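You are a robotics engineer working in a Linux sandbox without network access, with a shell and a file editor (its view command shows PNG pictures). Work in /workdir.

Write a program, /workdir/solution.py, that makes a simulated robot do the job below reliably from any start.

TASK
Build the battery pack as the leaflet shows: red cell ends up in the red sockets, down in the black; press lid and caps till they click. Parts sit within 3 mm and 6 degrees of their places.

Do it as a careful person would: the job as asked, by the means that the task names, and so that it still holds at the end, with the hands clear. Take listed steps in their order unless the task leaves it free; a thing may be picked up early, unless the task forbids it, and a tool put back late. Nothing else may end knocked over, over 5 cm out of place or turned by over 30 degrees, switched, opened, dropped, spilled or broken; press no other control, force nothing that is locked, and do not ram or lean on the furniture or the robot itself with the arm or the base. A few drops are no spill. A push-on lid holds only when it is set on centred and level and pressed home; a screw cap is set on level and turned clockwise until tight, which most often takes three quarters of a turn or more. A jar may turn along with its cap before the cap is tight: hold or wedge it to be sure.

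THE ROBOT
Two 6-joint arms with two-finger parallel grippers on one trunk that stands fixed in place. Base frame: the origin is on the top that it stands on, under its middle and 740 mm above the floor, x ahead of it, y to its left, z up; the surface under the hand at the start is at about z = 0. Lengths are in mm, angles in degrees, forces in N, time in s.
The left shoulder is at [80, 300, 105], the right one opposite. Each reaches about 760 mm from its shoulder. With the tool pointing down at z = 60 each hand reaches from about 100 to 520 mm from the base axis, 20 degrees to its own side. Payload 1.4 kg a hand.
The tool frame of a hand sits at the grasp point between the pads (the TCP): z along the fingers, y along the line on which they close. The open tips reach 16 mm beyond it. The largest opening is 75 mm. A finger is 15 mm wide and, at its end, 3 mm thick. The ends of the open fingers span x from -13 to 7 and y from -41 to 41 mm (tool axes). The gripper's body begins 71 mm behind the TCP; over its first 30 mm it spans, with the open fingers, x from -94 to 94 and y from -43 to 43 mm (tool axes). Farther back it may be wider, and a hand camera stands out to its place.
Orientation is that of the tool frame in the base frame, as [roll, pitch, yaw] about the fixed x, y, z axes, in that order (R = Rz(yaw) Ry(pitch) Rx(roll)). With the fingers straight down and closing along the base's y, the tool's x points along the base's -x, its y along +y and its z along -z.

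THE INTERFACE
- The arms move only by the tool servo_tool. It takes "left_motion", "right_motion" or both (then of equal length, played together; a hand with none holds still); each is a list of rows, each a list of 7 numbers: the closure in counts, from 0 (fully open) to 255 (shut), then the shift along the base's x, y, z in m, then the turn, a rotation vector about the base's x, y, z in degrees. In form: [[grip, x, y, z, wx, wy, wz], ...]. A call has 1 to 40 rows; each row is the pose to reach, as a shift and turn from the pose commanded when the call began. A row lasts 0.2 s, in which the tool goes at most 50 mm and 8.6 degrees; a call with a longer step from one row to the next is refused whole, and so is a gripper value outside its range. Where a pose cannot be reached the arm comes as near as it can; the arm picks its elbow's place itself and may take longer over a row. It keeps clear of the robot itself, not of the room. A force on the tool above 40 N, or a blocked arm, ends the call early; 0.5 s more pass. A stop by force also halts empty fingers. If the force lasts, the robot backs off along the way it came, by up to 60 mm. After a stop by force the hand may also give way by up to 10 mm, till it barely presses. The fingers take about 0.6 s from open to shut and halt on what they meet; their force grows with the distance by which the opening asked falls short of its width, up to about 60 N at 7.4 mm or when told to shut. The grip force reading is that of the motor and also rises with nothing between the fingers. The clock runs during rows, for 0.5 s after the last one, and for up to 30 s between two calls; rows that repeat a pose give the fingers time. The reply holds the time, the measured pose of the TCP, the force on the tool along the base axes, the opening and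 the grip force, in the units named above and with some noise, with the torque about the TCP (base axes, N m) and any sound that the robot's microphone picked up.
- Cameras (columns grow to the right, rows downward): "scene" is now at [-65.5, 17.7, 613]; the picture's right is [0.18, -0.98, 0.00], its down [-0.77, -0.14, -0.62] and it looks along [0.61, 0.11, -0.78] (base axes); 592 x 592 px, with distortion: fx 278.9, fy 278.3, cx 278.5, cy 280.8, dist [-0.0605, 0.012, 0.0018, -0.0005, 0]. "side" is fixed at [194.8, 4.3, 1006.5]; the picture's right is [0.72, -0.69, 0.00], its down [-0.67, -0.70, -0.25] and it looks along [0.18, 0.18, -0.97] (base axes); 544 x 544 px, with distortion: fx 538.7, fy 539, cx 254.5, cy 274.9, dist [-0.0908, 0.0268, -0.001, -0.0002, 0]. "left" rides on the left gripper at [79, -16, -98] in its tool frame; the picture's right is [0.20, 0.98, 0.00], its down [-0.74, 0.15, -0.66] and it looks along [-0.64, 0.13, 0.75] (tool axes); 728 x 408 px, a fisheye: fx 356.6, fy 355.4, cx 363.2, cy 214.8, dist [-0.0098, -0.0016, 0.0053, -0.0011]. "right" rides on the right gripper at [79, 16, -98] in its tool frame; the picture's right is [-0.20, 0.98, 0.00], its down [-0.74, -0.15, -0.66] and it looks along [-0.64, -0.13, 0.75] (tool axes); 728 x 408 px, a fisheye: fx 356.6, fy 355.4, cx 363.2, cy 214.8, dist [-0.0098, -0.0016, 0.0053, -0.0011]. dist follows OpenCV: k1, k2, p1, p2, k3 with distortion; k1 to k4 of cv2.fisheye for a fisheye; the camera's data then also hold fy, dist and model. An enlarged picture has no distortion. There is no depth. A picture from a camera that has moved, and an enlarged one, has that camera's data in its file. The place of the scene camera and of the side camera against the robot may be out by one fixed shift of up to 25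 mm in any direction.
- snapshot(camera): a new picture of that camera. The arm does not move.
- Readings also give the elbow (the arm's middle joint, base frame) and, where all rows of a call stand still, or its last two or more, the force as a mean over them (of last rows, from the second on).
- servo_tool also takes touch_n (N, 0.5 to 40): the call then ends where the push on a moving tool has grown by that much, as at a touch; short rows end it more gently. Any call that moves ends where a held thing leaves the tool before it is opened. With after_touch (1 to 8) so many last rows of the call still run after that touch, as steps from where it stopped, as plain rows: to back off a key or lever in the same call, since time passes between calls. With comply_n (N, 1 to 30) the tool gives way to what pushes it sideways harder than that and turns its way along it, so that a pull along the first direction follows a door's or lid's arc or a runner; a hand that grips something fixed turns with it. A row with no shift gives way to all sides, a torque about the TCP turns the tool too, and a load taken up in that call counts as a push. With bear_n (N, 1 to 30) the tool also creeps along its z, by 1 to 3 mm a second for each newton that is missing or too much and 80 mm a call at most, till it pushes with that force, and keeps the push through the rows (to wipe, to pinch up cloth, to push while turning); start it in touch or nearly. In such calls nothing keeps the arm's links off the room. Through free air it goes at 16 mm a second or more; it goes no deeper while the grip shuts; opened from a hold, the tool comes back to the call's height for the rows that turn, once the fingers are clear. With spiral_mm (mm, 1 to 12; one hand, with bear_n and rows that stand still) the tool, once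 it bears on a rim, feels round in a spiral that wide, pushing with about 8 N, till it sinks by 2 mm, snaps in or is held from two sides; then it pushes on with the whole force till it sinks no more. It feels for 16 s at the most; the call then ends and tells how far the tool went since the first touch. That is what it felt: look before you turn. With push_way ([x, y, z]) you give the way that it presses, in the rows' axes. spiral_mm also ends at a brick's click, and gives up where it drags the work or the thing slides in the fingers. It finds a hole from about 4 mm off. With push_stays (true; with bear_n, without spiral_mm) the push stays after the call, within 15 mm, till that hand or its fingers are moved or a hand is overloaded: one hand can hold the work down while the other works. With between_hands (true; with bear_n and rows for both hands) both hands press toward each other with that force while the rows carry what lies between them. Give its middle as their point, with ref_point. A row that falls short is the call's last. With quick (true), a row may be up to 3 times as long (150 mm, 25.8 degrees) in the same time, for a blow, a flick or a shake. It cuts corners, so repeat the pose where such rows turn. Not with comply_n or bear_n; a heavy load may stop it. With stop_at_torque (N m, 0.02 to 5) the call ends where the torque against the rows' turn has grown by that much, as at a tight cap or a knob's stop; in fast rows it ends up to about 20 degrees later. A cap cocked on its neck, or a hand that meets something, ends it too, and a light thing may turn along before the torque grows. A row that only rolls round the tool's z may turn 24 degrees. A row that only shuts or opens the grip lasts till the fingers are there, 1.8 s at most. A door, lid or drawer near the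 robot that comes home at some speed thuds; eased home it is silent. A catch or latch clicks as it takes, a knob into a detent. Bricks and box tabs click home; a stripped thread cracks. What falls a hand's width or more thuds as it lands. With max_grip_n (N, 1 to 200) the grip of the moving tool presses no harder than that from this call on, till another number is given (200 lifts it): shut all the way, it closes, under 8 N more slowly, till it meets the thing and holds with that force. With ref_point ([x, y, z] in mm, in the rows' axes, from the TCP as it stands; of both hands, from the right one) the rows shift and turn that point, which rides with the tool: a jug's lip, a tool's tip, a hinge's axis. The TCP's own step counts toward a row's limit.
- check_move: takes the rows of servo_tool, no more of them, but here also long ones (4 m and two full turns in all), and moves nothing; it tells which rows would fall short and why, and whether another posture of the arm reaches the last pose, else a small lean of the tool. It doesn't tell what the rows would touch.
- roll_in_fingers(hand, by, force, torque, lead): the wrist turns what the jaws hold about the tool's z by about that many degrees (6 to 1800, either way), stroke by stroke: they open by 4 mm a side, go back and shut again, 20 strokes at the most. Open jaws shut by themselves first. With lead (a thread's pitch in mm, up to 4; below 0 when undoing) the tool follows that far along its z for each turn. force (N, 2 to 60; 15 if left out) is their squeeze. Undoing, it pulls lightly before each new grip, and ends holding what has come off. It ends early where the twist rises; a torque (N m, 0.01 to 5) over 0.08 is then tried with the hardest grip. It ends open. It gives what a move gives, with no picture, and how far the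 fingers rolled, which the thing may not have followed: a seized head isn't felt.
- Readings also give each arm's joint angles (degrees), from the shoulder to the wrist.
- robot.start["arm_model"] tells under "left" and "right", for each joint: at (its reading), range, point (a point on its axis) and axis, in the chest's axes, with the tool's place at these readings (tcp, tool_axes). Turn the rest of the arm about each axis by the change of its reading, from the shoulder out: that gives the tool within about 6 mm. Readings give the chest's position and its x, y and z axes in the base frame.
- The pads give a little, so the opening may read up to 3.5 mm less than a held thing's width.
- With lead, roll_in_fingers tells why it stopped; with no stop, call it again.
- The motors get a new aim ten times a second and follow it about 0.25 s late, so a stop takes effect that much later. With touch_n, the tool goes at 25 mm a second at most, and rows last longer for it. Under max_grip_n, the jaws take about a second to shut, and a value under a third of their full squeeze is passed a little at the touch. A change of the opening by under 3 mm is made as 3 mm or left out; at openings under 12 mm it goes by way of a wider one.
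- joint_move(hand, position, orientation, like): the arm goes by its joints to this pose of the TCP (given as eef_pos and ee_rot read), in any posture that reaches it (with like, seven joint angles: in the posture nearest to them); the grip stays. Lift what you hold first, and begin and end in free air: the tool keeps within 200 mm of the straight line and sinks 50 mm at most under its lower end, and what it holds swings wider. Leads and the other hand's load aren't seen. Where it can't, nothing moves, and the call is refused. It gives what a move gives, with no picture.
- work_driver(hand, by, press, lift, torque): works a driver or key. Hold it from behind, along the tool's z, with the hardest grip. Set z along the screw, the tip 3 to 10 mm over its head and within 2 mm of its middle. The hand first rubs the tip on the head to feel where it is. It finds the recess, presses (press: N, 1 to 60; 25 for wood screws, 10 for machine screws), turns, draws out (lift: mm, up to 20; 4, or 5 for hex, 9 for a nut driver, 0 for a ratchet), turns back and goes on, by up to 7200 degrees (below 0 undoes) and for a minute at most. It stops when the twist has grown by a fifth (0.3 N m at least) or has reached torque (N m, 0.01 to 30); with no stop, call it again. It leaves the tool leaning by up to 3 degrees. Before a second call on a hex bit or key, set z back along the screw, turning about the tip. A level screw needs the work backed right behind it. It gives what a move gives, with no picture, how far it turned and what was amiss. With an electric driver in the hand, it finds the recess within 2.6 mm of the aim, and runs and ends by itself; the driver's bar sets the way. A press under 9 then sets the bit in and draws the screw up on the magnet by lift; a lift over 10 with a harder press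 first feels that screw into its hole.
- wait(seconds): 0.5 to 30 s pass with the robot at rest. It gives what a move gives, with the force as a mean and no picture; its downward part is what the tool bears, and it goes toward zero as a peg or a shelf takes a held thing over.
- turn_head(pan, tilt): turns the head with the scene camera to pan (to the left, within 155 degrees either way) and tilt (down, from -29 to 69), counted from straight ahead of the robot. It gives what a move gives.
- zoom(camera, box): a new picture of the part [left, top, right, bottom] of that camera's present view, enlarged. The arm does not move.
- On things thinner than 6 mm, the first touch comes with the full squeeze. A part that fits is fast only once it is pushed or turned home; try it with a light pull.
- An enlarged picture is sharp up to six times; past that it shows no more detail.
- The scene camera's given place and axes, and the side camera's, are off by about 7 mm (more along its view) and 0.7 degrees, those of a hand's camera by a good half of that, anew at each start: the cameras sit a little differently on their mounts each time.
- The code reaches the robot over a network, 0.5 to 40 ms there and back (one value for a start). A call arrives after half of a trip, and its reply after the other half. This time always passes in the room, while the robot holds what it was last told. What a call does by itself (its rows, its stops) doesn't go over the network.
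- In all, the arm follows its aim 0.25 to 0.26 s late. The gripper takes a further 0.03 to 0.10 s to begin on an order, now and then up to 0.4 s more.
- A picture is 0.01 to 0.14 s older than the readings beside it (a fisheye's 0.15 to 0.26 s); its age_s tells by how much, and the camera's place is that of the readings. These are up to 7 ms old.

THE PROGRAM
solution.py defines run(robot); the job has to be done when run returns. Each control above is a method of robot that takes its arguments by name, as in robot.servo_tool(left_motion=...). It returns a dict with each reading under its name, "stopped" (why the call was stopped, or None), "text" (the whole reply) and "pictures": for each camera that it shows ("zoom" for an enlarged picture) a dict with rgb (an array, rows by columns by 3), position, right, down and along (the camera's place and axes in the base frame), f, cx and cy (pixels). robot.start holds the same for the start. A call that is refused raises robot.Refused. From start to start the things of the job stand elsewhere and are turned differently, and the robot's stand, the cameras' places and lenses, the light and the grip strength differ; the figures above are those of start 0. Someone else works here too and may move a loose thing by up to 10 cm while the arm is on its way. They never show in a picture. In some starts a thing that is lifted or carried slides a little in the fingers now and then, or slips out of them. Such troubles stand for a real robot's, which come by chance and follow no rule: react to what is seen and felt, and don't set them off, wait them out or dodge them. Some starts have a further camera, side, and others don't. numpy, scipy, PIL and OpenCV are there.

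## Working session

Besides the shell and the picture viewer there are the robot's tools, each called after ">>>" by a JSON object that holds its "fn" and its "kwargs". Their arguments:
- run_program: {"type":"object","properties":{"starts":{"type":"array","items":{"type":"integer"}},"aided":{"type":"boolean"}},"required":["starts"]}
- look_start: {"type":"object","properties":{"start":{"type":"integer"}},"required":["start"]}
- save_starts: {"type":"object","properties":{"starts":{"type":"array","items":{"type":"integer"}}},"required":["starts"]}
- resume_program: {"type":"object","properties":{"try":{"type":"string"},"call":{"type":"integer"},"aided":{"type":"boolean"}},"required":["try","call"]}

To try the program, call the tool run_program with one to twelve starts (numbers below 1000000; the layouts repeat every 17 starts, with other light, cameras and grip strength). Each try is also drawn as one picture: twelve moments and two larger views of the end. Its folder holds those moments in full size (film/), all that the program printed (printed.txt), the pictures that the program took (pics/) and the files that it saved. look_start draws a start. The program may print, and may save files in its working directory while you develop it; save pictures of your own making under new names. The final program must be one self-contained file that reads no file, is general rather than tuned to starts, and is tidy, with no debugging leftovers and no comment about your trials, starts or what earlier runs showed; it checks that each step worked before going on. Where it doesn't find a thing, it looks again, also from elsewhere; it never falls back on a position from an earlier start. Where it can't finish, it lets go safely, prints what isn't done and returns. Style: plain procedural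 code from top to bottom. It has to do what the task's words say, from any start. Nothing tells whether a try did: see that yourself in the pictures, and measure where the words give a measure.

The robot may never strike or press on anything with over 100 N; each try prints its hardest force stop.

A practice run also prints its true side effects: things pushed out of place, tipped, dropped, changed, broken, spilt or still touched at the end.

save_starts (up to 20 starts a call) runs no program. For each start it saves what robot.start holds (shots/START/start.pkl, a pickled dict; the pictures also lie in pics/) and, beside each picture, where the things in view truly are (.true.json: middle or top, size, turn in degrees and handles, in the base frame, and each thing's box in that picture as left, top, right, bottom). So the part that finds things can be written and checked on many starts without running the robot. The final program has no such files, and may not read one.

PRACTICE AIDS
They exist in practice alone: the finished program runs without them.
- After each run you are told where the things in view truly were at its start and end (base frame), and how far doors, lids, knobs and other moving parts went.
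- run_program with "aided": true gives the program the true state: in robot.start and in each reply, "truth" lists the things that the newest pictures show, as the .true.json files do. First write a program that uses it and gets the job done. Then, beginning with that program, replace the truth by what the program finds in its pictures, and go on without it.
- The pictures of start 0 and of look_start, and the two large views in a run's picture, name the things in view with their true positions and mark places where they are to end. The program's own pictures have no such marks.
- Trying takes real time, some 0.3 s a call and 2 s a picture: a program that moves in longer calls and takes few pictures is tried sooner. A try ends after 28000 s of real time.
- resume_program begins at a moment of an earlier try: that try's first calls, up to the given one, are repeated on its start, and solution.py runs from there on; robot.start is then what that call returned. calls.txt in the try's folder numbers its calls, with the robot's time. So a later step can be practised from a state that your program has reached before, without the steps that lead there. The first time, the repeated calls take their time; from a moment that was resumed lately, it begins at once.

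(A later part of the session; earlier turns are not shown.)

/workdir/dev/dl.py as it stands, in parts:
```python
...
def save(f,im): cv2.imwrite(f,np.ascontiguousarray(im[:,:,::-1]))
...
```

```bash
cd /workdir/dev; cat p8_plan.py
```

```text
# ---------------------------------------------------------------- choosing grasps, and places to change the grasp
# A hold is: the closing axis, the width, places for the middle of the pads' ends, and a cost.

HOLDS = dict(
    cell=[(EY, 18, [(0, 0, z), (0, 0, -z)], cost) for z, cost in ((23, 0), (11, 0.2), (27, 1.2))] + [(EY, 18, [(0, 0, 0)], 0.4)],
    red_cap=[(EY, 18, [(0, 0, 3)], 0), (EY, 18, [(0, 0, -1)], 0.3)],
    bridge=[(EX, 14, [(0, 0, 20.2), (0, 0, 22.7)], 0), (EY, 30, [(0, 0, 20.2), (0, 0, 22.7)], 0.4),
            (EX, 14, [(0, y, 22.7) for y in (-9, 9)], 1), (EX, 26, [(0, y, z) for y in (-22, 0, 22) for z in (4, 10.5)], 2),
            (EY, 62, [(x, 0, z) for x in (-6, 0, 6) for z in (2, 10.5)], 2.5), (EZ, 22, [(x, 0, 11) for x in (-2, 2)], 2.5)],
    lid=[(EY, 40, [(0, 0, 8), (0, 0, 10.5)], 0), (EY, 40, [(x, 0, z) for x in (-25, 25) for z in (8, 10.5)], 1.5)],
    board=[(EY, 44, [(x, 0, z) for x in (-3.5, -1.5, 1.5, 3.5) for z in (38, 48)], 0.3), (EX, 14, [(0, 0, 47)], 0),
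           (EY, 44, [(x, 0, 52) for x in (-3.5, 0, 3.5)], 1.2), (EX, 14, [(0, y, 52) for y in (-8, 0, 8)], 1.2)])
HOLDS["black_cap"] = HOLDS["red_cap"]
PAD_END = 10.0
PICK_PLAY, DROP_PLAY = 10.0, 6.0


def grasps_of(kind, step):
    """Tool poses in the thing's frame, leaning in such steps, at which only the pads meet it."""
    found, own = [], packed([(SHAPES[kind], np.eye(4))])
    for axis, width, points, cost in HOLDS[kind]:
        first = EX if axis[2] else EZ
        for y in (axis, -axis) if axis[2] else (axis,):
            for lean in np.arange(0, 360, step):
                z = apply(turn(axis, lean), -first)
                for point in points:
                    found += [(pose(np.c_[np.cross(y, z), y, z], point - (PAD_END + back) * z), width, cost + 0.15 * abs(back))
                              for back in ((0, 2.5) if kind in ROUND else (0,))]
    T, width, cost = (np.array(v) for v in zip(*found))
    free = np.zeros(len(T), bool)
    for w in np.unique(width):
        balls = hand_balls("left", w + 2.5)
        free[width == w] = distances(carried(T[width == w], balls), balls[:, 3], own, 2.0) > 0.4
    return dict(T=T[free], width=width[free], cost=cost[free])


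GRASPS = {kind: [grasps_of(kind, step) for step in ((5, 2) if kind in CAPS + ("board",) else (10, 3))] for kind in HOLDS}


def twins(kind, T):
    """The poses in which the thing looks and works the same."""
    if kind in ROUND and abs(T[2, 2]) > 0.8:
        return T @ np.array([turn(EZ, a) for a in range(0, 360, 15)])
    if kind in ROUND:
        y = unit(np.cross(EZ, T[:3, 2]))
        T = pose(np.c_[np.cross(y, T[:3, 2]), y, T[:3, 2]], T[:3, 3])
    return np.array([T, T @ turn(EZ, 180)])


def station(kind, T, lift, play, cost=0.0, **more):
    """A place where a thing may be taken up or set down, rising straight up by lift, the jaws that much wider than it."""
    return dict(poses=twins(kind, T), lift=lift, play=play, cost=cost, **more)


def ease(hand, T, lift, least=2.0):
    """What it costs the arm to work at each tool pose, the things left aside; endless where it can't."""
    cost = np.full(len(T), np.inf)
    corners = np.array([[6.5, 0, 16, -0.8], [-6.2, 0, 16, -0.8], [-86, 0, -61, 10.4], [87, 0, -108, 18.4]])
    k = np.flatnonzero((T[:, 2, 2] < -0.3) & (T[:, 2, :3] @ corners[:, :3].T + T[:, 2, 3:] > corners[:, 3] + 0.8 * least).all(1))
    room = postures(hand, T[k])[1]
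    k, room = k[room > least], room[room > least]
    for step in (shift(0, 0, lift) @ T[k], T[k] @ shift(0, 0, -30)):
        room = np.minimum(room, postures(hand, step)[1] + 1)
    tilt = np.degrees(np.arccos(-T[k, 2, 2].clip(-1, 1)))
    cost[k] = np.where(room > least, 12 / np.maximum(room, 1) + (tilt / 45) ** 2, np.inf)
    return cost


def tightness(hand, T, opening, lift, solids, least=0.7):
    """What it costs to work so near to other things, or out of the hand camera's sight; endless where they are touched."""
    balls, clear, k = hand_balls(hand, opening), np.full(len(T), 10.0), np.arange(len(T))
    for step in (T, T @ shift(0, 0, -14), shift(0, 0, lift) @ T, T @ shift(0, 0, -30)):
        if len(k):
            near, height = clearance(hand, postures(hand, step[k])[0], balls, solids, 10.0)
            clear[k] = np.minimum(clear[k], np.where(near < height - 1e-3, near, 2.5 * height))
            k = k[clear[k] > least]
    cost = np.full(len(T), np.inf)
    if len(k):
        sight_line = np.linspace([0, 0, PAD_END], ARMS[hand]["mount"][:3, 3], 20)[3:]
        cost[k] = 4 / np.maximum(clear[k], 0.7) + 1.5 * (distances(carried(T[k], sight_line), 0.0, solids, 1.0) < 0.5)
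    return cost


def station_costs(hand, place, grasps):
    """What each grasp costs a hand at each pose of a station. At a seat the camera should look down on it.
    After setbacks chance has a say, so that another way is tried."""
    T = (place["poses"][:, None] @ grasps["T"]).reshape(-1, 4, 4)
    grazing = np.clip((angle(T[:, :3, :3] @ ARMS[hand]["mount"][:3, 3], EZ) - 70) / 10, 0, 3) * ("seat" in place)
    rng = np.random.default_rng([NOW["setbacks"], HANDS.index(hand)])
    whim = min(NOW["setbacks"], 4) * (1 + grasps["T"][:, :3, 2] @ unit(rng.normal(size=3)) + 2 * rng.random()) / 4
    return (ease(hand, T, place["lift"]) + grazing).reshape(len(place["poses"]), -1) + grasps["cost"] / 2 + place["cost"] + whim


def cheapest(moves):
    return min((move for move in moves if move and np.isfinite(move["cost"])), key=lambda move: move["cost"], default=None)


def cheapest_chain(costs, starts, goals, then):
    """Stations and grips (hand and grasp), in turn, on the cheapest way from one of the first to one of the next stations.
    What is set down at one of the others is taken up again at the one that then names."""
    first, last, between = costs[:starts], costs[starts:starts + goals], costs[starts + goals:]
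    to_go, steps = last.min(0), []
    for _ in range(3 if len(between) else 0):
        onward = between[then] + to_go
        via = between + onward.min(1, keepdims=True) + 5
        steps.append((np.where(via.min(0) < to_go, via.argmin(0), -1), onward.argmin(1)))
        to_go = np.minimum(to_go, via.min(0))
    begin_at, grip = np.unravel_index(np.argmin(first + to_go), first.shape)
    total, chain = first[begin_at, grip] + to_go[grip], [(begin_at, grip)]
    for stops, next_grip in steps[::-1]:
        stop = stops[grip]
        if stop >= 0:
            chain += [(starts + goals + stop, grip), (starts + goals + then[stop], next_grip[stop])]
            grip = next_grip[stop]
    return total, chain + [(starts + last[:, grip].argmin(), grip)]


def plan(kind, starts, goals, between=(), fine=False):
    """The first move on the cheapest way from a start to a goal: hand, grasp, both stations and the thing's poses there."""
    stations, grasps, thing = starts + goals + list(between), GRASPS[kind][fine], starts[0]["thing"]
    if thing["on"] in HANDS:
        grasps = dict(T=np.vstack([grasps["T"], [inv(thing["T"])]]), width=np.r_[grasps["width"], thing["width"]],
                      cost=np.r_[grasps["cost"], 0])
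    n = len(grasps["T"])
    eases = [np.hstack([station_costs(hand, s, grasps) for hand in HANDS]) for s in stations]
    checked = np.zeros((len(stations), 2 * n), bool)
    if thing["on"] in HANDS:
        eases[0][:], checked[0] = np.where(np.arange(2 * n) == (1 + HANDS.index(thing["on"])) * n - 1, 0, np.inf), True
    costs = np.array([e.min(0) for e in eases])
    solids, then = {}, [i - s.get("back", 0) for i, s in enumerate(between)]
    for _ in range(300):
        total, chain = cheapest_chain(costs, len(starts), len(goals), then)
        if not np.isfinite(total):
            return None
        doubtful = [(i, chain[j ^ 1][0], grip) for j, (i, grip) in enumerate(chain) if not checked[i, grip]]
        if not doubtful:
            (a, grip), (b, _) = chain[:2]
            trace("plan", kind, "rounds", _, "moves", len(chain) // 2, "cost", round(float(total), 1), [round(float(costs[c]), 1) for c in chain])
            start, goal, twin = stations[a], stations[b], eases[b][:, grip].argmin()
            return dict(hand=HANDS[grip // n], grasp=grasps["T"][grip % n], width=grasps["width"][grip % n], cost=total,
                        thing=start["thing"], start=start, at=start["poses"][eases[a][:, grip].argmin()],
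                        goal=goal, to=goal["poses"][twin], rest=stations[b - goal.get("back", 0)]["poses"][twin])
        for i, partner, grip in doubtful:
            hand, s = HANDS[grip // n], stations[i]
            alike = np.flatnonzero(~checked[i] & (np.arange(2 * n) // n == grip // n) & np.isfinite(costs[i] + costs[partner])
                                   & np.tile(grasps["width"] == grasps["width"][grip % n], 2))
            batch = max(8, 60 // len(s["poses"])) * (1 + 2 * fine)
            grips = np.union1d(alike[np.argsort((costs[i] + costs[partner])[alike])[:batch]], [grip])
            twin, column = np.nonzero(np.isfinite(eases[i][:, grips]))
            column = grips[column]
            without = tuple(t["thing"]["name"] for t in (starts if len(starts) == 1 else [s]) if "thing" in t)
            if (hand, without) not in solids:
                solids[hand, without] = obstacles(hand, without)
            eases[i][twin, column] += tightness(hand, s["poses"][twin] @ grasps["T"][column % n],
                                                grasps["width"][grip % n] + s["play"], s["lift"], solids[hand, without])
            costs[i], checked[i, grips] = eases[i].min(0), True
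    return None


def free_spots(thing, count=9):
    """Bare places on the bench, well away from other things and from each other, and handy for the arms."""
    points = np.mgrid[90:600:15, -600:601:15].reshape(2, -1).T
    points = np.c_[points, np.full(len(points), 8.0)]
    size = SHAPES[thing["kind"]]["radius"]
    seen = cv2.blur(BARE.astype(np.float32), (7, 7))[bench_cells(points)]
    points = points[(seen > 0.6) & (bench_room(points) > size + 50) & within_work(points)]
    room = distances(points[:, None], 0.0, packed(standing((thing["name"],))), 200.0) - size
    reach = np.array([np.linalg.norm(points[:, :2] - FOOT[hand][:2], axis=1) for hand in HANDS])
    merit = np.minimum(room, 80) - 0.4 * np.abs(reach - 330).min(0) + 25 * (reach.max(0) < 520)
    merit[room < 18] = -np.inf
    spots = []
    while len(spots) < count and np.isfinite(merit.max(initial=-np.inf)):
        spots.append(points[merit.argmax(), :2])
        merit[np.linalg.norm(points[:, :2] - spots[-1], axis=1) < 70] = -np.inf
    return spots


def tipped(kind, T, axis, degrees):
    """A resting thing, tipped about one of its level axes onto an edge, from where it rocks back when it is let go."""
    points, R = apply(T, SHAPES[kind]["points"]), turn(T[:3, :3] @ axis, degrees)
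    foot = points[points[:, 2] < points[:, 2].min() + 0.5]
    edge = foot[apply(R, foot)[:, 2] < apply(R, foot)[:, 2].min() + 0.05].mean(0)
    return shift(*edge) @ R @ shift(*-edge) @ T


def stopovers(thing, fine=False):
    """Stations at which a thing may be set down for a new grasp; among the fine ones, also tipped."""
    kind, found = thing["kind"], []
    for x, y in free_spots(thing, 4 if fine else 9):
        for R, period in LYING[kind][:1 if kind in ("lid", "board") else 3]:
            axes = [EY] if kind in CAPS else [a for a in np.eye(3) if abs(R[2, :3] @ a) < 0.5] if kind == "bridge" else []
            tips = [(axis, degrees) for axis in axes for degrees in (-18, 18) if fine]
            for yaw in range(0, max(period, 1), 20):
                level = station(kind, flat(x, y, yaw) @ resting(kind, R), 12, PICK_PLAY, 0.5 * (kind == "cell"), sink=0)
                found.append(level)
                found += [dict(level, poses=np.array([tipped(kind, T, *tip) for T in level["poses"]]), cost=3.0, back=i + 1)
                          for i, tip in enumerate(tips)]
    if kind == "board" and named("stand"):
        found.append(station(kind, place_of(named("stand")) @ shift(0, 0, STAND_FLOOR), 20 - STAND_FLOOR + 8, DROP_PLAY, 1.0,
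                             sink=20 - STAND_FLOOR, base="stand"))
    return found


def seats():
    """The job, step by step: the kind of thing, its pose on the holder and how deep it sinks onto or into its place."""
    steps = [[("cell", shift(x, ROW_Y, 39.5) @ OVER, 18.0) for x in COLUMNS],
             [("cell", shift(x, -ROW_Y, 39.5), 18.0) for x in COLUMNS],
             [("bridge", shift(x, 0, 63.0), 9.0) for x in COLUMNS],
             [("board", shift(SLOT_X, 0, 7.0), 18.0)],
             [("lid", shift(0, 0, 86.8), 7.5)],
             [(kind, shift(TERMINAL_X, y, DECK + 11.7), 9.0) for kind, y in (("red_cap", -ROW_Y), ("black_cap", ROW_Y))]]
    return [[dict(kind=kind, T=T, sink=sink, name="%s at (%d, %d)" % (kind.replace("_", " "), T[0, 3], T[1, 3]))
             for kind, T, sink in step] for step in steps]


SEATS = seats()


def seat_of(thing):
    return place_of(named("holder")) @ next(seat["T"] for step in SEATS for seat in step if seat["name"] == thing["seat"])


def open_seats():
    """The empty places of the first step that isn't done."""
    for step in SEATS:
        empty = [seat for seat in step if not any(thing["seat"] == seat["name"] for thing in THINGS + ASIDE)]
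        if empty:
            return empty
    return []


# ---------------------------------------------------------------- choosing where to press, to look from and to shove

SHOVED_FROM = []
LEANS = np.array([turn(EZ, way) @ turn(EY, 180 - tilt) @ turn(EZ, roll) for tilt in (0, 10, 20, 30, 38, 45, 52, 60, 66)
                  for way in range(0, 360 if tilt else 1, 15) for roll in range(0, 360, 15)])


def top_of(thing):
    """The point of a thing that lies straight over its middle."""
    T, form = place_of(thing), SHAPES[thing["kind"]]
    above = apply(T, form["middle"] + [0, 0, 16 * (thing["kind"] == "board")]) + 100 * EZ
    return above - EZ * cast([(shape([s for s in form["solids"] if not s["mark"]]), T)], above, -EZ[None])[0][0]


def pointing_at(point):
    """Tool poses at which the lowest corner of the shut fingertips is at a point."""
    T = LEANS.copy()
    corner = np.c_[np.clip(-T[:, 2, :2] / 0.15, -1, 1) * [6.3, 3.1], np.full(len(T), 16.0)]
    T[:, :3, 3] = point - np.einsum("nij,nj->ni", T[:, :3, :3], corner)
    return T


def pinching(thing, opening):
    """Tool poses at which the pads, closing level from any side, have a thing between them."""
    T, form = LEANS[np.abs(LEANS[:, 2, 1]) < 0.01].copy(), SHAPES[thing["kind"]]
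    T[:, :3, 3] = apply(place_of(thing), form["middle"]) + EZ - PAD_END * T[:, :3, 2]
    balls = hand_balls("left", opening)
    return T[distances(carried(T, balls), balls[:, 3], packed([(form, place_of(thing))]), 10.0) > 4]


def handiest(hand, T, opening, solids, cost=0.0, most=50):
    """The easiest of many tool poses, with their costs; only those at which the arm touches nothing."""
    cost = cost + ease(hand, T, 8)
    k = np.argsort(cost)[:8 * most]
    k = k[np.isfinite(cost[k])]
    k = np.r_[k[:most // 2], k[most // 2::5]]
    cost = cost[k] + tightness(hand, T[k], opening, 8, solids)
    order = np.argsort(cost)[:min(most, np.isfinite(cost).sum())]
    return T[k[order]], cost[order]


def plan_press(thing):
    """The hand and the tool pose for pressing on a thing's top."""
    T, found = pointing_at(top_of(thing)), []
    for hand in HANDS:
        detour = np.abs(postures(hand, T)[0] - posture_of(hand)).max(1) / 100
        noise = thing["failures"] * np.random.default_rng(thing["failures"]).random(len(T))
        poses, costs = handiest(hand, T, 0.0, obstacles(hand, (thing["name"],)), detour + noise + (1 + T[:, 2, 2]) * 4)
        found += [(cost, hand, tool) for tool, cost in zip(poses, costs) if backward(hand, bearing(hand, tool, 45))[1] > 0][:1]
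    return min(found, key=lambda entry: entry[0])[1:] if found else None


def plan_look(thing):
    """The hand and the posture for a near and free view of a thing."""
    points = apply(place_of(thing), SKINS[thing["kind"]]["points"][:12])
    points = points[np.argsort(-points[:, 2])[:6]]
    others, found = [part for part, t in zip(whole_scene(), THINGS) if t is not thing], []
    T = shift(*points.mean(0)) @ np.vstack([LEANS @ shift(0, 0, -back) for back in (90, 150, 230)])
    for hand in HANDS:
        Q, room = postures(hand, T)
        k = np.flatnonzero((room > 4) & (T[:, 2, 3] > 100))
        sights = (T[k] @ ARMS[hand]["mount"])[:, :3, 3] - points[:, None]
        hidden = np.mean([cast(others, p, unit(s))[0] < np.linalg.norm(s, axis=1) for p, s in zip(points, sights)], 0)
        cost = (6 * hidden + np.linalg.norm(sights[0], axis=1) / 60 + np.abs(angle(sights[0], EZ) - 40) / 25
                + np.abs(Q[k] - posture_of(hand)).max(1) / 100 + 10 / room[k])
        best = np.argsort(cost)[:300:3]
        clear, height = clearance(hand, Q[k[best]], hand_balls(hand, jaws_of(hand)), obstacles(hand)) if len(k) else (0, 0)
        found += [(cost[i], hand, Q[k[i]]) for i in best[np.flatnonzero((clear > 25) & (height > 80))[:1]]]
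    return min(found, key=lambda entry: entry[0])[1:] if found else None


def plan_shove(thing):
    """A way to slide a thing that can't be taken up to a better place: a round one pinched, a flat one under the fingertips."""
    opening = 46.0 if thing["kind"] in ROUND else 0.0
    tools = pinching(thing, opening) if opening else pointing_at(top_of(thing))
    points = apply(place_of(thing), SKINS[thing["kind"]]["points"][:120])
    others = packed(standing((thing["name"],)))
    slides = np.array([apply(turn(EZ, way), length * EX) for way in range(0, 360, 15) for length in (35, 60, 90, 125, 160)])
    shares = np.array([0, 0.1, 0.25, 0.4, 0.55, 0.7, 0.85, 1])
    room = np.array([distances(points + share * slides[:, None], 0.0, others) for share in shares])
    free = np.all(room >= np.minimum(room[0] - 1.5 + 8 * shares[:, None], 7), 0)
    ends = points.mean(0) + slides
    free &= (bench_room(ends) > 70) & (cv2.blur(BARE.astype(np.float32), (5, 5))[bench_cells(ends)] > 0.3)
    reach = np.min([np.abs(np.linalg.norm(ends[:, :2] - FOOT[hand][:2], axis=1) - 360) for hand in HANDS], 0)
    price = (np.maximum(reach, 80) - 2 * np.minimum(room[-1], 45) + 0.1 * np.linalg.norm(slides, axis=1)) / 25
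    for spot in SHOVED_FROM:
        price += 6 * (np.linalg.norm(ends[:, :2] - spot, axis=1) < 30)
    found = []
    for hand in HANDS:
        solids = obstacles(hand, (thing["name"],))
        T, costs = handiest(hand, tools, opening, solids, most=30)
        for i in [i for i in np.argsort(price) if free[i]][:25] if len(T) else ():
            total = costs + price[i] + 0.5 * ease(hand, shift(*slides[i]) @ T, 8)
            for share in (0.25, 0.5, 0.75, 1):
                k = np.flatnonzero(np.isfinite(total))
                total[k] += tightness(hand, shift(*share * slides[i]) @ T[k], opening, 8, solids) / 4
            found.append(dict(cost=total.min(), hand=hand, thing=thing, tool=T[total.argmin()], slide=slides[i], opening=opening))
    return cheapest(found)


def raking(thing, beyond):
    """Tool poses at which the back of a shut finger lies on top of a thing, with its tip so far beyond the middle."""
    T, form = LEANS[(np.abs(LEANS[:, 2, 0]) < 0.01) & (LEANS[:, 2, 2] > -0.55)].copy(), SHAPES[thing["kind"]]
    balls, own = hand_balls("left", 0.0), packed([(form, place_of(thing))])
    T[:, :3, 3] = apply(place_of(thing), form["middle"]) + beyond * unit(T[:, :3, 2] * [1, 1, 0]) - 16 * T[:, :3, 2] + 50 * EZ
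    for _ in range(5):
        T[:, 2, 3] -= distances(carried(T, balls), balls[:, 3], own)
    return T


def plan_rake(thing):
    """A way to roll a round thing nearer that is too far off to be pinched. It goes half as far as the finger on it."""
    found, spot = [], place_of(thing)[:3, 3]
    for hand in HANDS:
        solids = obstacles(hand, (thing["name"],))
        for beyond in (20, 28, 36, 44):
            for tool, cost in zip(*handiest(hand, raking(thing, beyond), 0.0, solids)):
                slide = (18 - 2 * beyond) * unit(tool[:3, 2] * [1, 1, 0])
                end = (shift(*slide) @ tool)[None]
                cost += tightness(hand, end, 0.0, 8, solids)[0] + np.linalg.norm((spot + slide - FOOT[hand])[:2]) / 5
                if np.isfinite(ease(hand, end, 8)[0]):
                    found.append(dict(cost=cost, hand=hand, thing=thing, tool=tool, slide=slide, opening=0.0))
    return cheapest(found)
```

```bash
cd /workdir; sed -n 680,760p runs/033_start402/calls.txt | cut -c1-220; ls runs/033_start402 runs/033_start402/pics | tail -30; cat runs/033_start402/printed.txt; cat dev/res.sh
```

```text
680 1176.2 s snapshot
681 1178.1 s servo_tool
682 1178.1 s snapshot
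683 1180.0 s servo_tool
684 1181.1 s servo_tool
685 1182.3 s servo_tool
686 1183.4 s servo_tool
687 1185.1 s servo_tool
688 1187.8 s servo_tool
689 1189.2 s servo_tool
690 1195.3 s servo_tool
691 1200.8 s servo_tool
692 1205.5 s servo_tool
693 1205.5 s snapshot
694 1207.8 s servo_tool
695 1208.9 s servo_tool
696 1210.0 s servo_tool
697 1211.1 s servo_tool
698 1211.1 s snapshot
699 1211.6 s zoom
700 1213.2 s servo_tool
701 1214.3 s servo_tool
702 1215.4 s servo_tool
703 1215.4 s snapshot
704 1215.9 s zoom
705 1217.5 s servo_tool
706 1219.0 s servo_tool
707 1220.3 s servo_tool
708 1221.0 s servo_tool
709 1222.7 s servo_tool
710 1224.5 s servo_tool
711 1224.5 s snapshot
712 1225.1 s zoom
713 1231.5 s servo_tool
714 1233.0 s servo_tool
715 1233.0 s snapshot
716 1237.0 s servo_tool
717 1242.7 s servo_tool
718 1244.4 s servo_tool
719 1244.4 s snapshot
720 1246.4 s servo_tool
721 1246.4 s snapshot
722 1248.0 s servo_tool
723 1248.0 s snapshot
724 1249.7 s servo_tool
725 1250.8 s servo_tool
726 1252.6 s servo_tool
727 1254.1 s servo_tool
728 1255.6 s servo_tool
729 1256.9 s servo_tool
730 1258.3 s servo_tool
731 1260.4 s servo_tool
732 1262.2 s servo_tool
733 1262.2 s snapshot
734 1281.0 s servo_tool
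735 1286.7 s servo_tool
736 1288.1 s servo_tool
737 1289.6 s turn_head
738 1289.6 s snapshot
739 1301.5 s snapshot
740 1314.5 s snapshot
741 1328.9 s snapshot
755_right.json
755_right.png
756_zoom.json
756_zoom.png
760_right.json
760_right.png
761_zoom.json
761_zoom.png
768_right.json
768_right.png
769_zoom.json
769_zoom.png
772_right.json
772_right.png
776_right.json
776_right.png
778_right.json
778_right.png
780_right.json
780_right.png
790_right.json
790_right.png
796_scene.json
796_scene.png
797_scene.json
797_scene.png
798_scene.json
798_scene.png
799_scene.json
799_scene.png
The cell slipped in the right hand.
Not done: black cap at (-107, 18).
#!/bin/bash
# [X=exp.py] res.sh [run call] : write the dev solution.py
R=",None"; if [ -n "$1" ]; then R=",('$1',$2)"; fi
if [ -n "$X" ]; then R="$R,'$X'"; fi
cat > /workdir/solution.py <<E
import sys; sys.path.insert(0,'/workdir/dev')
import dl
def run(robot): dl.dev_run(robot$R)
E
```

```bash
cd /workdir; ls runs/033_start402/pics/*.png | tail -24; python - <<'E'
from PIL import Image, ImageDraw
import glob
fs=sorted(glob.glob('/workdir/runs/033_start402/pics/*.png'))
fs=[f for f in fs if int(f.split('/')[-1].split('_')[0])>=755][:12]
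W=Image.new('RGB',(1800,1500))
for i,f in enumerate(fs):
    im=Image.open(f).convert('RGB'); im.thumbnail((600,375))
    W.paste(im,((i%3)*600,(i//3)*375)); ImageDraw.Draw(W).text(((i%3)*600+5,(i//3)*375+5),f.split('/')[-1],fill=(255,255,0))
W.save('/tmp/a.png')
E
```

```text
runs/033_start402/pics/704_right.png
runs/033_start402/pics/715_right.png
runs/033_start402/pics/720_right.png
runs/033_start402/pics/725_right.png
runs/033_start402/pics/731_right.png
runs/033_start402/pics/734_right.png
runs/033_start402/pics/736_right.png
runs/033_start402/pics/738_right.png
runs/033_start402/pics/749_right.png
runs/033_start402/pics/755_right.png
runs/033_start402/pics/756_zoom.png
runs/033_start402/pics/760_right.png
runs/033_start402/pics/761_zoom.png
runs/033_start402/pics/768_right.png
runs/033_start402/pics/769_zoom.png
runs/033_start402/pics/772_right.png
runs/033_start402/pics/776_right.png
runs/033_start402/pics/778_right.png
runs/033_start402/pics/780_right.png
runs/033_start402/pics/790_right.png
runs/033_start402/pics/796_scene.png
runs/033_start402/pics/797_scene.png
runs/033_start402/pics/798_scene.png
runs/033_start402/pics/799_scene.png
```

View /tmp/a.png

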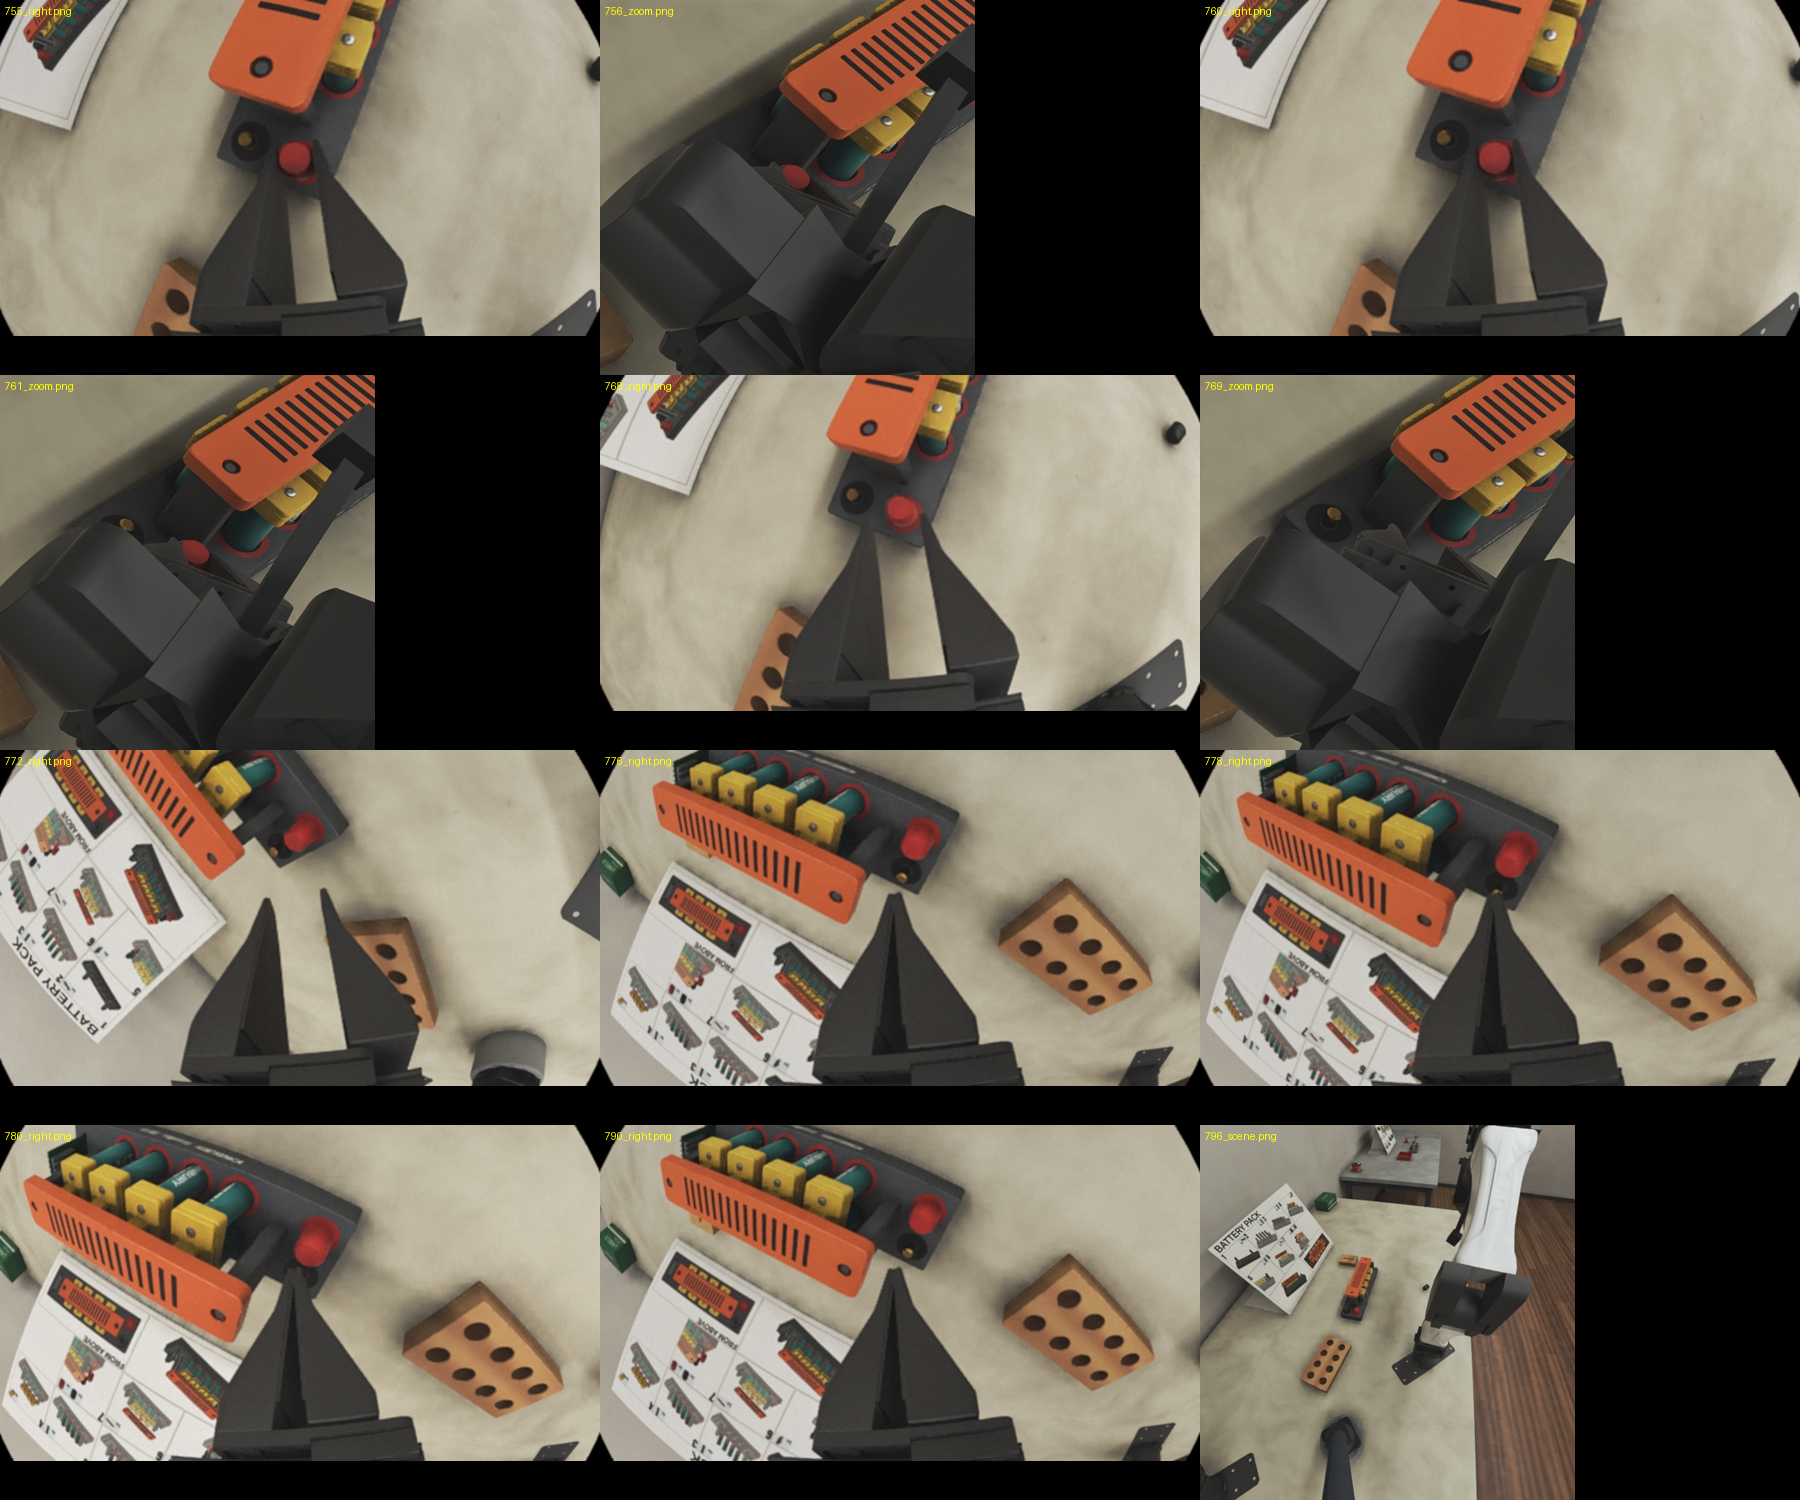

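```bash
cd /workdir; ls runs/033_start402 runs/033_start410; cat dev/t22.py; cat dev/t39.py; cat dev/dl.py
```

```text
runs/033_start402:
calls.txt
film
film.png
pics
printed.txt
solution.py

runs/033_start410:
calls.txt
film
film.png
pics
printed.txt
solution.py
# offline: plan the whole job on surveyed layouts, with drawn arm errors
from sim import *
import time
for a in sys.argv[1:]:
    s=int(a); layout(s%17); t0=time.time(); out=[]; n=0
    rng=np.random.default_rng(s)
    if s>=17:
        for h in HANDS: ERROR[h][6:12]=rng.normal(size=6)*[1,1,1,2,2,2]
    for k in KIT:
        if lacking(k): out.append('LACK'+k)
    for step in SEATS:
        todo=list(step)
        while todo:
            t1=time.time(); m=next_move(todo); n+=1
            if m is None or n>6:
                k=todo[0]['kind']; bad=[t for t in THINGS if t['kind']==k and not t['seat']]
                out.append(f'{k}:FAIL{[t["T"][:2,3].round() for t in bad]}'); x=todo.pop(0); n=0
                if bad: THINGS[:]=[t for t in THINGS if t is not bad[0]]
                continue
            t=m['thing']; t['T']=m['to'] if 'to' in m else shift(*m['slide'])@t['T']; m.setdefault('goal',{}); m['way']=f"slide{m['slide'][:2].round()}t{angle(-EZ,m['tool'][:3,2]):.0f}" if 'slide' in m else ''; slow=f"<{time.time()-t1:.0f}s>" if time.time()-t1>20 else ''
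            if 'seat' in m['goal']:
                t['seat']=m['goal']['seat']; todo=[x for x in todo if x['name']!=t['seat']]
                if t['kind'] in CLICKING: p=plan_press(t); slow+='/NOPRESS' if not p else f'/{p[0][0]}{angle(-EZ,p[1][:3,2]):.0f}' if angle(-EZ,p[1][:3,2])>35 else ''
                if n>1 or slow or m['cost']>11: out.append(f"{t['kind'][:3]}{m['hand'][0].upper()}{m['cost']:.0f}{slow}")
                n=0
            else: out.append(f"({m.get('way','')}{m['hand'][0].upper()}{m['cost']:.0f}{m['goal'].get('base','')}{slow})")
    print(s%17,s,round(time.time()-t0),' '.join(out),flush=True)
from dl import *
restore(rundir(sys.argv[1]),int(sys.argv[2])); TRACE[0]=sys.stdout
move=next_move(open_seats()); hand=move['hand']; goal=move['goal']; thing=move['thing']
aim=shift(0,0,goal['lift'])@move['to']@inv(thing['T'])
high=over(hand,aim,jaws_of(hand),((0,40),(0,25),(25,10),(0,12)))
q=postures(hand,high)[0]; here=backward(hand,ARMS[hand]['read'])[0]; print(here,q,LIMITS[hand])
balls,solids=loaded_balls(hand,jaws_of(hand)),obstacles(hand)
Q,_=resampled(np.array([here,q]),16); print(*clearance(hand,Q,balls,solids,40.),sep='\n')
print(frames_at(hand,Q)[:,3,:3,3])
print(route(hand,q,jaws_of(hand)))
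for h in HANDS: print(h,tool_of(h)[:3,3],posture_of(h))
way=np.array([here,q]); Q,length=resampled(way,int(np.clip(resampled(way,2)[1]/2.5,8,45)))
clear,height=clearance(hand,Q,balls,solids,40.); print(len(Q),clear)
end_clear,_=clearance(hand,np.array([here,q]),balls,solids); ends=frames_at(hand,np.array([here,q]))[:,3]; T=frames_at(hand,Q)[:,3]
away=np.array([np.linalg.norm(T[:,:2,3]-E[:2,3],axis=1)+angle(T[:,:3,1],E[:3,1]) for E in ends]).T
print(np.minimum(12,(end_clear+0.25*away).min(1)-1.5))
for j in range(4):
    F=frames_at(hand,Q[j:j+1]); P=np.concatenate([carried(F[:,i],b) for i,b in enumerate(ARM_BALLS+(balls,))],1)[0]; R=np.concatenate([b[:,3] for b in ARM_BALLS+(balls,)])
    dd=distances(P[:,None],R[:,None],solids,40.); i=dd.argmin(); print(j,Q[j],dd[i],i,len(P),P[i],R[i],'own',[distances(carried(inv(F[:,k])@F[:,3],balls[balls[:,3]>8]),balls[balls[:,3]>8][:,3],l,12.) for k,l in enumerate(OWN_LINKS)])
print([(t['name'],place_of(t)[:3,3].round()) for t in THINGS if t['on'] is None])
# development helpers
import json,glob,pickle,sys,os
sys.path.insert(0,'/workdir/dev'); sys.path.insert(0,'/workdir')
from p0_base import *
for _f in sorted(glob.glob("/workdir/dev/p[1-9A-Z]_*.py")): exec(compile(open(_f).read(),_f,"exec"))
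from truthlib import truth,start
np.set_printoptions(precision=2,suppress=True,linewidth=170)
def untwist(T):
    return np.r_[T[:3, 3], rotvec(T)]
def yaw_of(T):
    return np.degrees(np.arctan2(T[1, 0], T[0, 0]))
def joints_of(hand, reading):
    q, s = reading[hand + "_joint angles"], SIGN[hand]
    return np.array([s * q[0], q[1], q[3], q[4], s * (q[5] - 90), s * q[6]])
def doubt(a, b, F):
    """Covariance of the pose of a against b, as a twist about frame F."""
    H = inv(lever(F)) @ (slopes(a) - slopes(b))
    return H @ BELIEF["cov"] @ H.T
def loadpic(f):
    f=f.replace('.png','').replace('.json','')
    p=json.load(open(f+'.json')); p={k:(np.array(v) if isinstance(v,list) else v) for k,v in p.items()}
    p['rgb']=cv2.imread(f+'.png')[:,:,::-1].copy(); return p
def rectify(pic,CT,xr,yr,z,s):
    xs=np.arange(xr[0],xr[1],1/s); ys=np.arange(yr[1],yr[0],-1/s)
    X,Y=np.meshgrid(xs,ys); P=np.stack([X,Y,np.full_like(X,z)],-1)
    uv=project(pic,apply(CT,P)).astype(np.float32)
    return cv2.remap(pic['rgb'],uv[...,0],uv[...,1],cv2.INTER_CUBIC)
def save(f,im): cv2.imwrite(f,np.ascontiguousarray(im[:,:,::-1]))
def grid(ims,n):
    h=max(i.shape[0] for i in ims); w=max(i.shape[1] for i in ims)
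    ims=[np.pad(i,((0,h-i.shape[0]),(0,w-i.shape[1]),(0,0))) for i in ims]
    while len(ims)%n: ims.append(np.zeros_like(ims[0]))
    return np.vstack([np.hstack(ims[i:i+n]) for i in range(0,len(ims),n)])
def gamma(im,g=0.6): return (255*(im/255.)**g).astype(np.uint8)
def tool(az,tilt,roll,p):
    # tool pointing down, leaned by tilt toward azimuth az, rolled
    return shift(*p)@turn(EZ,az)@turn(EY,180-tilt)@turn(EZ,roll)
def rows_to(A,B,grip,n=None,step=25,rs=6,hold=0):
    d,a=gap(A,B); n=n or max(1,int(np.ceil(max(d/step,a/rs))))
    out=[]
    for i in range(1,n+1):
        T=blend(A,B,i/n); out.append([grip,*((T[:3,3]-A[:3,3])/1000),*rotvec(T[:3,:3]@A[:3,:3].T)])
    return [[float(v) for v in r] for r in out+[out[-1]]*hold]

def overlay(pic,C,scene,movers,res=None,s=1,im=None):
    if im is None:
        im=gamma(pic['rgb']); im=cv2.resize(im,None,fx=s,fy=s,interpolation=cv2.INTER_CUBIC) if s!=1 else im.copy()
    if res is None:
        e=visible_edges(pic,C,scene,movers,2000)
        if e is None: return im
        px=e['px']; col=[(0,255,255)]*len(px)
    else:
        px=project(pic,apply(inv(C)@res['move'],res['edges']['P0'])) if 'P0' in res['edges'] else res['edges']['px']
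        col=[(0,255,0) if f>0.3 else (255,0,255) for f in res['found']]
    for u,c in zip(px,col):
        x,y=np.round((u+0.5)*s-0.5).astype(int); im[max(y,0):y+1+(s>1),max(x,0):x+1+(s>1)]=c
    return im
from scipy.spatial import cKDTree
def shapefit(build,par,views,free,iters=4,cov=np.diag([3,3,3,2,2,2.])**2,reach=(5,4,3,2.5,2.5,2.5),sig=3.0):
    """views: dicts with pic, C, T, others (list), arg (passed to build)"""
    par=dict(par); p0=dict(par)
    for it in range(iters):
        cache={}
        Hs=np.eye(len(free))/sig**2; g=np.array([p0[k]-par[k] for k in free])/sig**2; sh=[];rms=[]
        for v in views:
            a=v.get('arg')
            if a not in cache:
                S=build(par,a); D=[]
                for k in free:
                    S2=build({**par,k:par[k]+0.02},a)
                    key=lambda e:np.c_[e[:,:3],np.abs(e[:,3:6]),e[:,6:9]+e[:,9:12]]
                    j=cKDTree(key(S2['edges'])).query(key(S['edges']))[1]
                    d=(S2['edges'][j,:3]-S['edges'][:,:3]); d-=S['edges'][:,3:6]*np.sum(d*S['edges'][:,3:6],1)[:,None]
                    d[np.linalg.norm(d,axis=1)>0.1]=0
                    D.append(d/0.02)
                cache[a]=(S,np.stack(D,-1),cKDTree(S['edges'][:,:3]))
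            S,D,tree=cache[a]; pic,C=v['pic'],v['C']; cv=v.get('cov',cov)
            v.setdefault('T0',v['T'])
            r=fit(pic,C,[(S,v['T'])]+v.get('others',[]),[0],v['T'],cv,search=it==0)
            if r is None: continue
            v['T']=T=r['move']@v['T']; v['res']=r
            e=visible_edges(pic,C,[(S,T)]+v.get('others',[]),[0],900)
            if e is None or r['share']<0.3: continue
            off,tr,unk=find_edges(pic,e,e['px'],reach[it])
            J=pixel_slopes(pic,C,T,e['P']); A=np.einsum('ni,nij->nj',e['n'],J)
            B=np.einsum('nj,njk->nk',A[:,:3],D[tree.query(apply(inv(T),e['P']))[1]])
            w=tr*np.where(unk,0.4,1)/(1+(off/(0.6*reach[it]))**2)**2*0.5
            K=np.linalg.inv(cv); AA=A.T@(A*w[:,None])+K; AB=A.T@(B*w[:,None]); ga=A.T@(w*off)-K@untwist(inv(v['T0'])@T)
            Hs+=B.T@(B*w[:,None])-AB.T@np.linalg.solve(AA,AB); g+=B.T@(w*off)-AB.T@np.linalg.solve(AA,ga)
            sh.append(r['share']); rms.append(np.sqrt(np.sum(w*off**2)/w.sum()))
        d=np.linalg.solve(Hs,g)
        for k,x in zip(free,d): par[k]+=x
        print(it,len(sh),'share',np.round(np.mean(sh),3),'rms',np.round(np.mean(rms),3))
    print({k:f'{par[k]:.2f}±{s:.2f}' for k,s in zip(free,np.sqrt(np.diag(np.linalg.inv(Hs))))})
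    return par
def bench(s):
    cs=[t for t in truth(s%17) if t['name']=='pack cell' and t['tilt']==180]
    c=np.mean([t['centre'] for t in cs],0); return flat(c[0],c[1],cs[0]['yaw'])
KIND={'cell holder':'holder','pack cell':'cell','contact bridge':'bridge','balancer board':'board','pack lid':'lid','red terminal cap':'red_cap'}
def true_pose(t):
    k=KIND[t['name']]; c=np.array(t['centre'],float); R=turn(EZ,t['yaw'])
    if k=='cell': return k,shift(c[0],c[1],c[2]-0.5)@R@turn(EX,t['tilt'])
    if k in('holder','bridge','lid'): return k,shift(c[0],c[1],t['foot_top_z'][0])@R
    if k=='board': return k,shift(*c)@R@turn(EY,90)@shift(0,0,-28)
    return k,shift(*c)@R@turn(EX,90)
def reset():
    THINGS.clear(); ERROR.clear(); NOW.clear(); BELIEF.update(cov=np.zeros((0,0)),rows={})
def survey_log(s):
    L=pickle.load(open(glob.glob(f'/workdir/runs/0[01][019]_start{s}/log.pkl')[0],'rb'))
    for p in [L['wide']]+L['tiles']+L['near']: p['camera']='scene'
    return L
def load_cal(s):
    c=pickle.load(open('/workdir/dev/cal17.pkl','rb'))[s]
    reset(); L=survey_log(s); begin(L['start']); ERROR['scene']=c['err']
    for k,T in c['things']: add_thing(k,T,variances(.3,.3,.15,.15,.15,.3))
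    b=bench(s); add_thing('rack',b,variances(1,1,.15,.15,.15,1))
    for p in [L['wide']]+L['tiles']+L['near']: develop(p,c['white'])
    return L
def best_pic(pics,P):
    return min(pics,key=lambda p:np.linalg.norm(project(p,apply(inv(eye_of(p)),P))-296))
TRACE=[None]
LOG=[]   # recorded calls
SNAP=[]  # (call number, pic meta, belief) for drawing
def truth_errors():
    tr=next((r['truth'] for _,_,r in LOG[::-1] if 'truth' in r),None)
    return tr
VIEWS={}
STATES={}
KEPT=('NOW','THINGS','ASIDE','ERROR','ARMS','BELIEF','BARE','WHITES','MEMORY','GHOSTS','SHOVED_FROM')
def trace(*a,pic=None,seen=None,state=False,view=None,keep=False):
    if keep:
        NOW.pop('pictures',None); [MEMORY.pop(h,None) for h in HANDS]
        STATES[len(LOG)]=pickle.dumps({**{k:globals()[k] for k in KEPT if k in globals()},'head':ROBOT['head']}); return
    if pic is not None: pic['n']=len(LOG)
    if view is not None:
        VIEWS[view['n']]=dict(meta={k:v for k,v in view.items() if k not in('rgb','fine','colours')},C=eye_of(view),things=[(t['name'],t['kind'],place_of(t)) for t in THINGS],
            links={h:true_links(h) for h in HANDS},jaws={h:NOW[h+'_grip_width'] for h in HANDS})
        return
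    if TRACE[0] is None: return
    print('[%d]'%len(LOG),*a,file=TRACE[0],flush=True)
    if state and truth_errors():
        out=[]; d0=0
        for t in truth_errors():
            if t['name'] not in KIND: continue
            k=KIND[t['name']]; c=[x for x in THINGS if x['kind']==k]
            if not c: out.append(k+' none'); continue
            P=[apply(place_of(x),SHAPES[k]['middle']) for x in c]; i=np.argmin(np.linalg.norm(np.array(P)-t['centre'],axis=1))
            d=P[i]-t['centre']
            if k=='holder': d0=d*[1,1,0]
            if c[i]['name'] in [x for x in a if isinstance(x,str)] or np.linalg.norm(d-d0)>7: out.append(f"{c[i]['name']} err {(d-d0).round(1)} true {t['centre']} tilt {t['tilt']}")
        print('    TRUTH',' | '.join(out),file=TRACE[0],flush=True)
class Recorder:
    def __init__(s,robot): s.robot=robot; s.start=robot.start; s.Refused=robot.Refused
    def __getattr__(s,name):
        def f(**k):
            r=getattr(s.robot,name)(**k)
            LOG.append((name,k,{**r,'pictures':{c:{a:b for a,b in p.items() if a!='rgb'} for c,p in r.get('pictures',{}).items()}}))
            return r
        return f
class Replay:
    def __init__(s,d,end=10**9):
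        s.d=d; s.start,s.log=pickle.load(open(d+'/log.pkl','rb'))[:2]; s.end=end; LOG.clear()
    class Refused(Exception): pass
    def __getattr__(s,name):
        def f(**k):
            i=len(LOG)
            if i>=min(s.end,len(s.log)): raise StopIteration
            n,k0,r=s.log[i]; assert n==name,(i,n,name); LOG.append(s.log[i])
            return {**r,'pictures':{c:{**p,'rgb':logpic(s.d,i+1)} for c,p in r['pictures'].items()}}
        return f
_PICS={}
def logpic(d,n):
    if d not in _PICS:
        log=pickle.load(open(d+'/log.pkl','rb'))[1]
        fs=sorted([f for f in glob.glob(d+'/pics/*.png') if not os.path.basename(f).startswith('000_')],key=lambda f:int(os.path.basename(f).split('_')[0]))
        ns=[i+1 for i,(c,k,r) in enumerate(log) if r['pictures']]
        _PICS[d]=dict(zip(ns,fs[len(fs)-len(ns):]))
    return cv2.imread(_PICS[d][n])[:,:,::-1].copy()
def restore(d,n):
    S=pickle.loads(pickle.load(open(d+'/log.pkl','rb'))[3][n]); ROBOT['head']=S.pop('head')
    for k,v in S.items():
        g=globals()[k]
        if isinstance(g,dict): g.clear(); g.update(v)
        else: g[:]=v
    NOW.setdefault('fitting',None); NOW.setdefault('setbacks',0); SKINS['holder']=skin_of('holder')
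    for t in THINGS+ASIDE: t.update({'clicked':t['kind']=='lid' and bool(t['seat']),'sense':0.,'failures':0,'missed':0,'sure':True,**t})
def dev_run(robot,resume=None,exp=None):
    import time,traceback
    TRACE[0]=open('trace.txt','w'); t0=time.time()
    try:
        if resume:
            restore(rundir(resume[0]),resume[1]); ROBOT['robot']=Recorder(robot); LOG.extend([('none',{},{'pictures':{}})]*resume[1])
            if exp: exec(compile(open('/workdir/dev/'+exp).read(),exp,'exec'),globals())
            else: work(); finish()
        else:
            if exp: exec(compile(open('/workdir/dev/'+exp).read(),exp,'exec'),globals())
            run(Recorder(robot))
    except Exception: print(traceback.format_exc()[-700:])
    pickle.dump((robot.start,LOG,VIEWS,STATES),open('log.pkl','wb'))
    print('calls',len(LOG),'real',round(time.time()-t0),'clock',NOW.get('clock'))


def rundir(r): return sorted(glob.glob('/workdir/runs/'+r+'*'))[0]
def load_view(d,n,V=None):
    V=V or pickle.load(open(d+'/log.pkl','rb'))[2]; v=V[n]
    pic=dict(v['meta'],rgb=logpic(d,n)); develop(pic,pic['white'])
    scene=[(SHAPES[k],T) for _,k,T in v['things']]+[(fingers_shape(max(v['jaws'][h],0)),v['links'][h][3]) for h in HANDS]+[p for h in HANDS for p in zip(LINKS[h],v['links'][h])]
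    return pic,v['C'],scene,[t[0] for t in v['things']]
```

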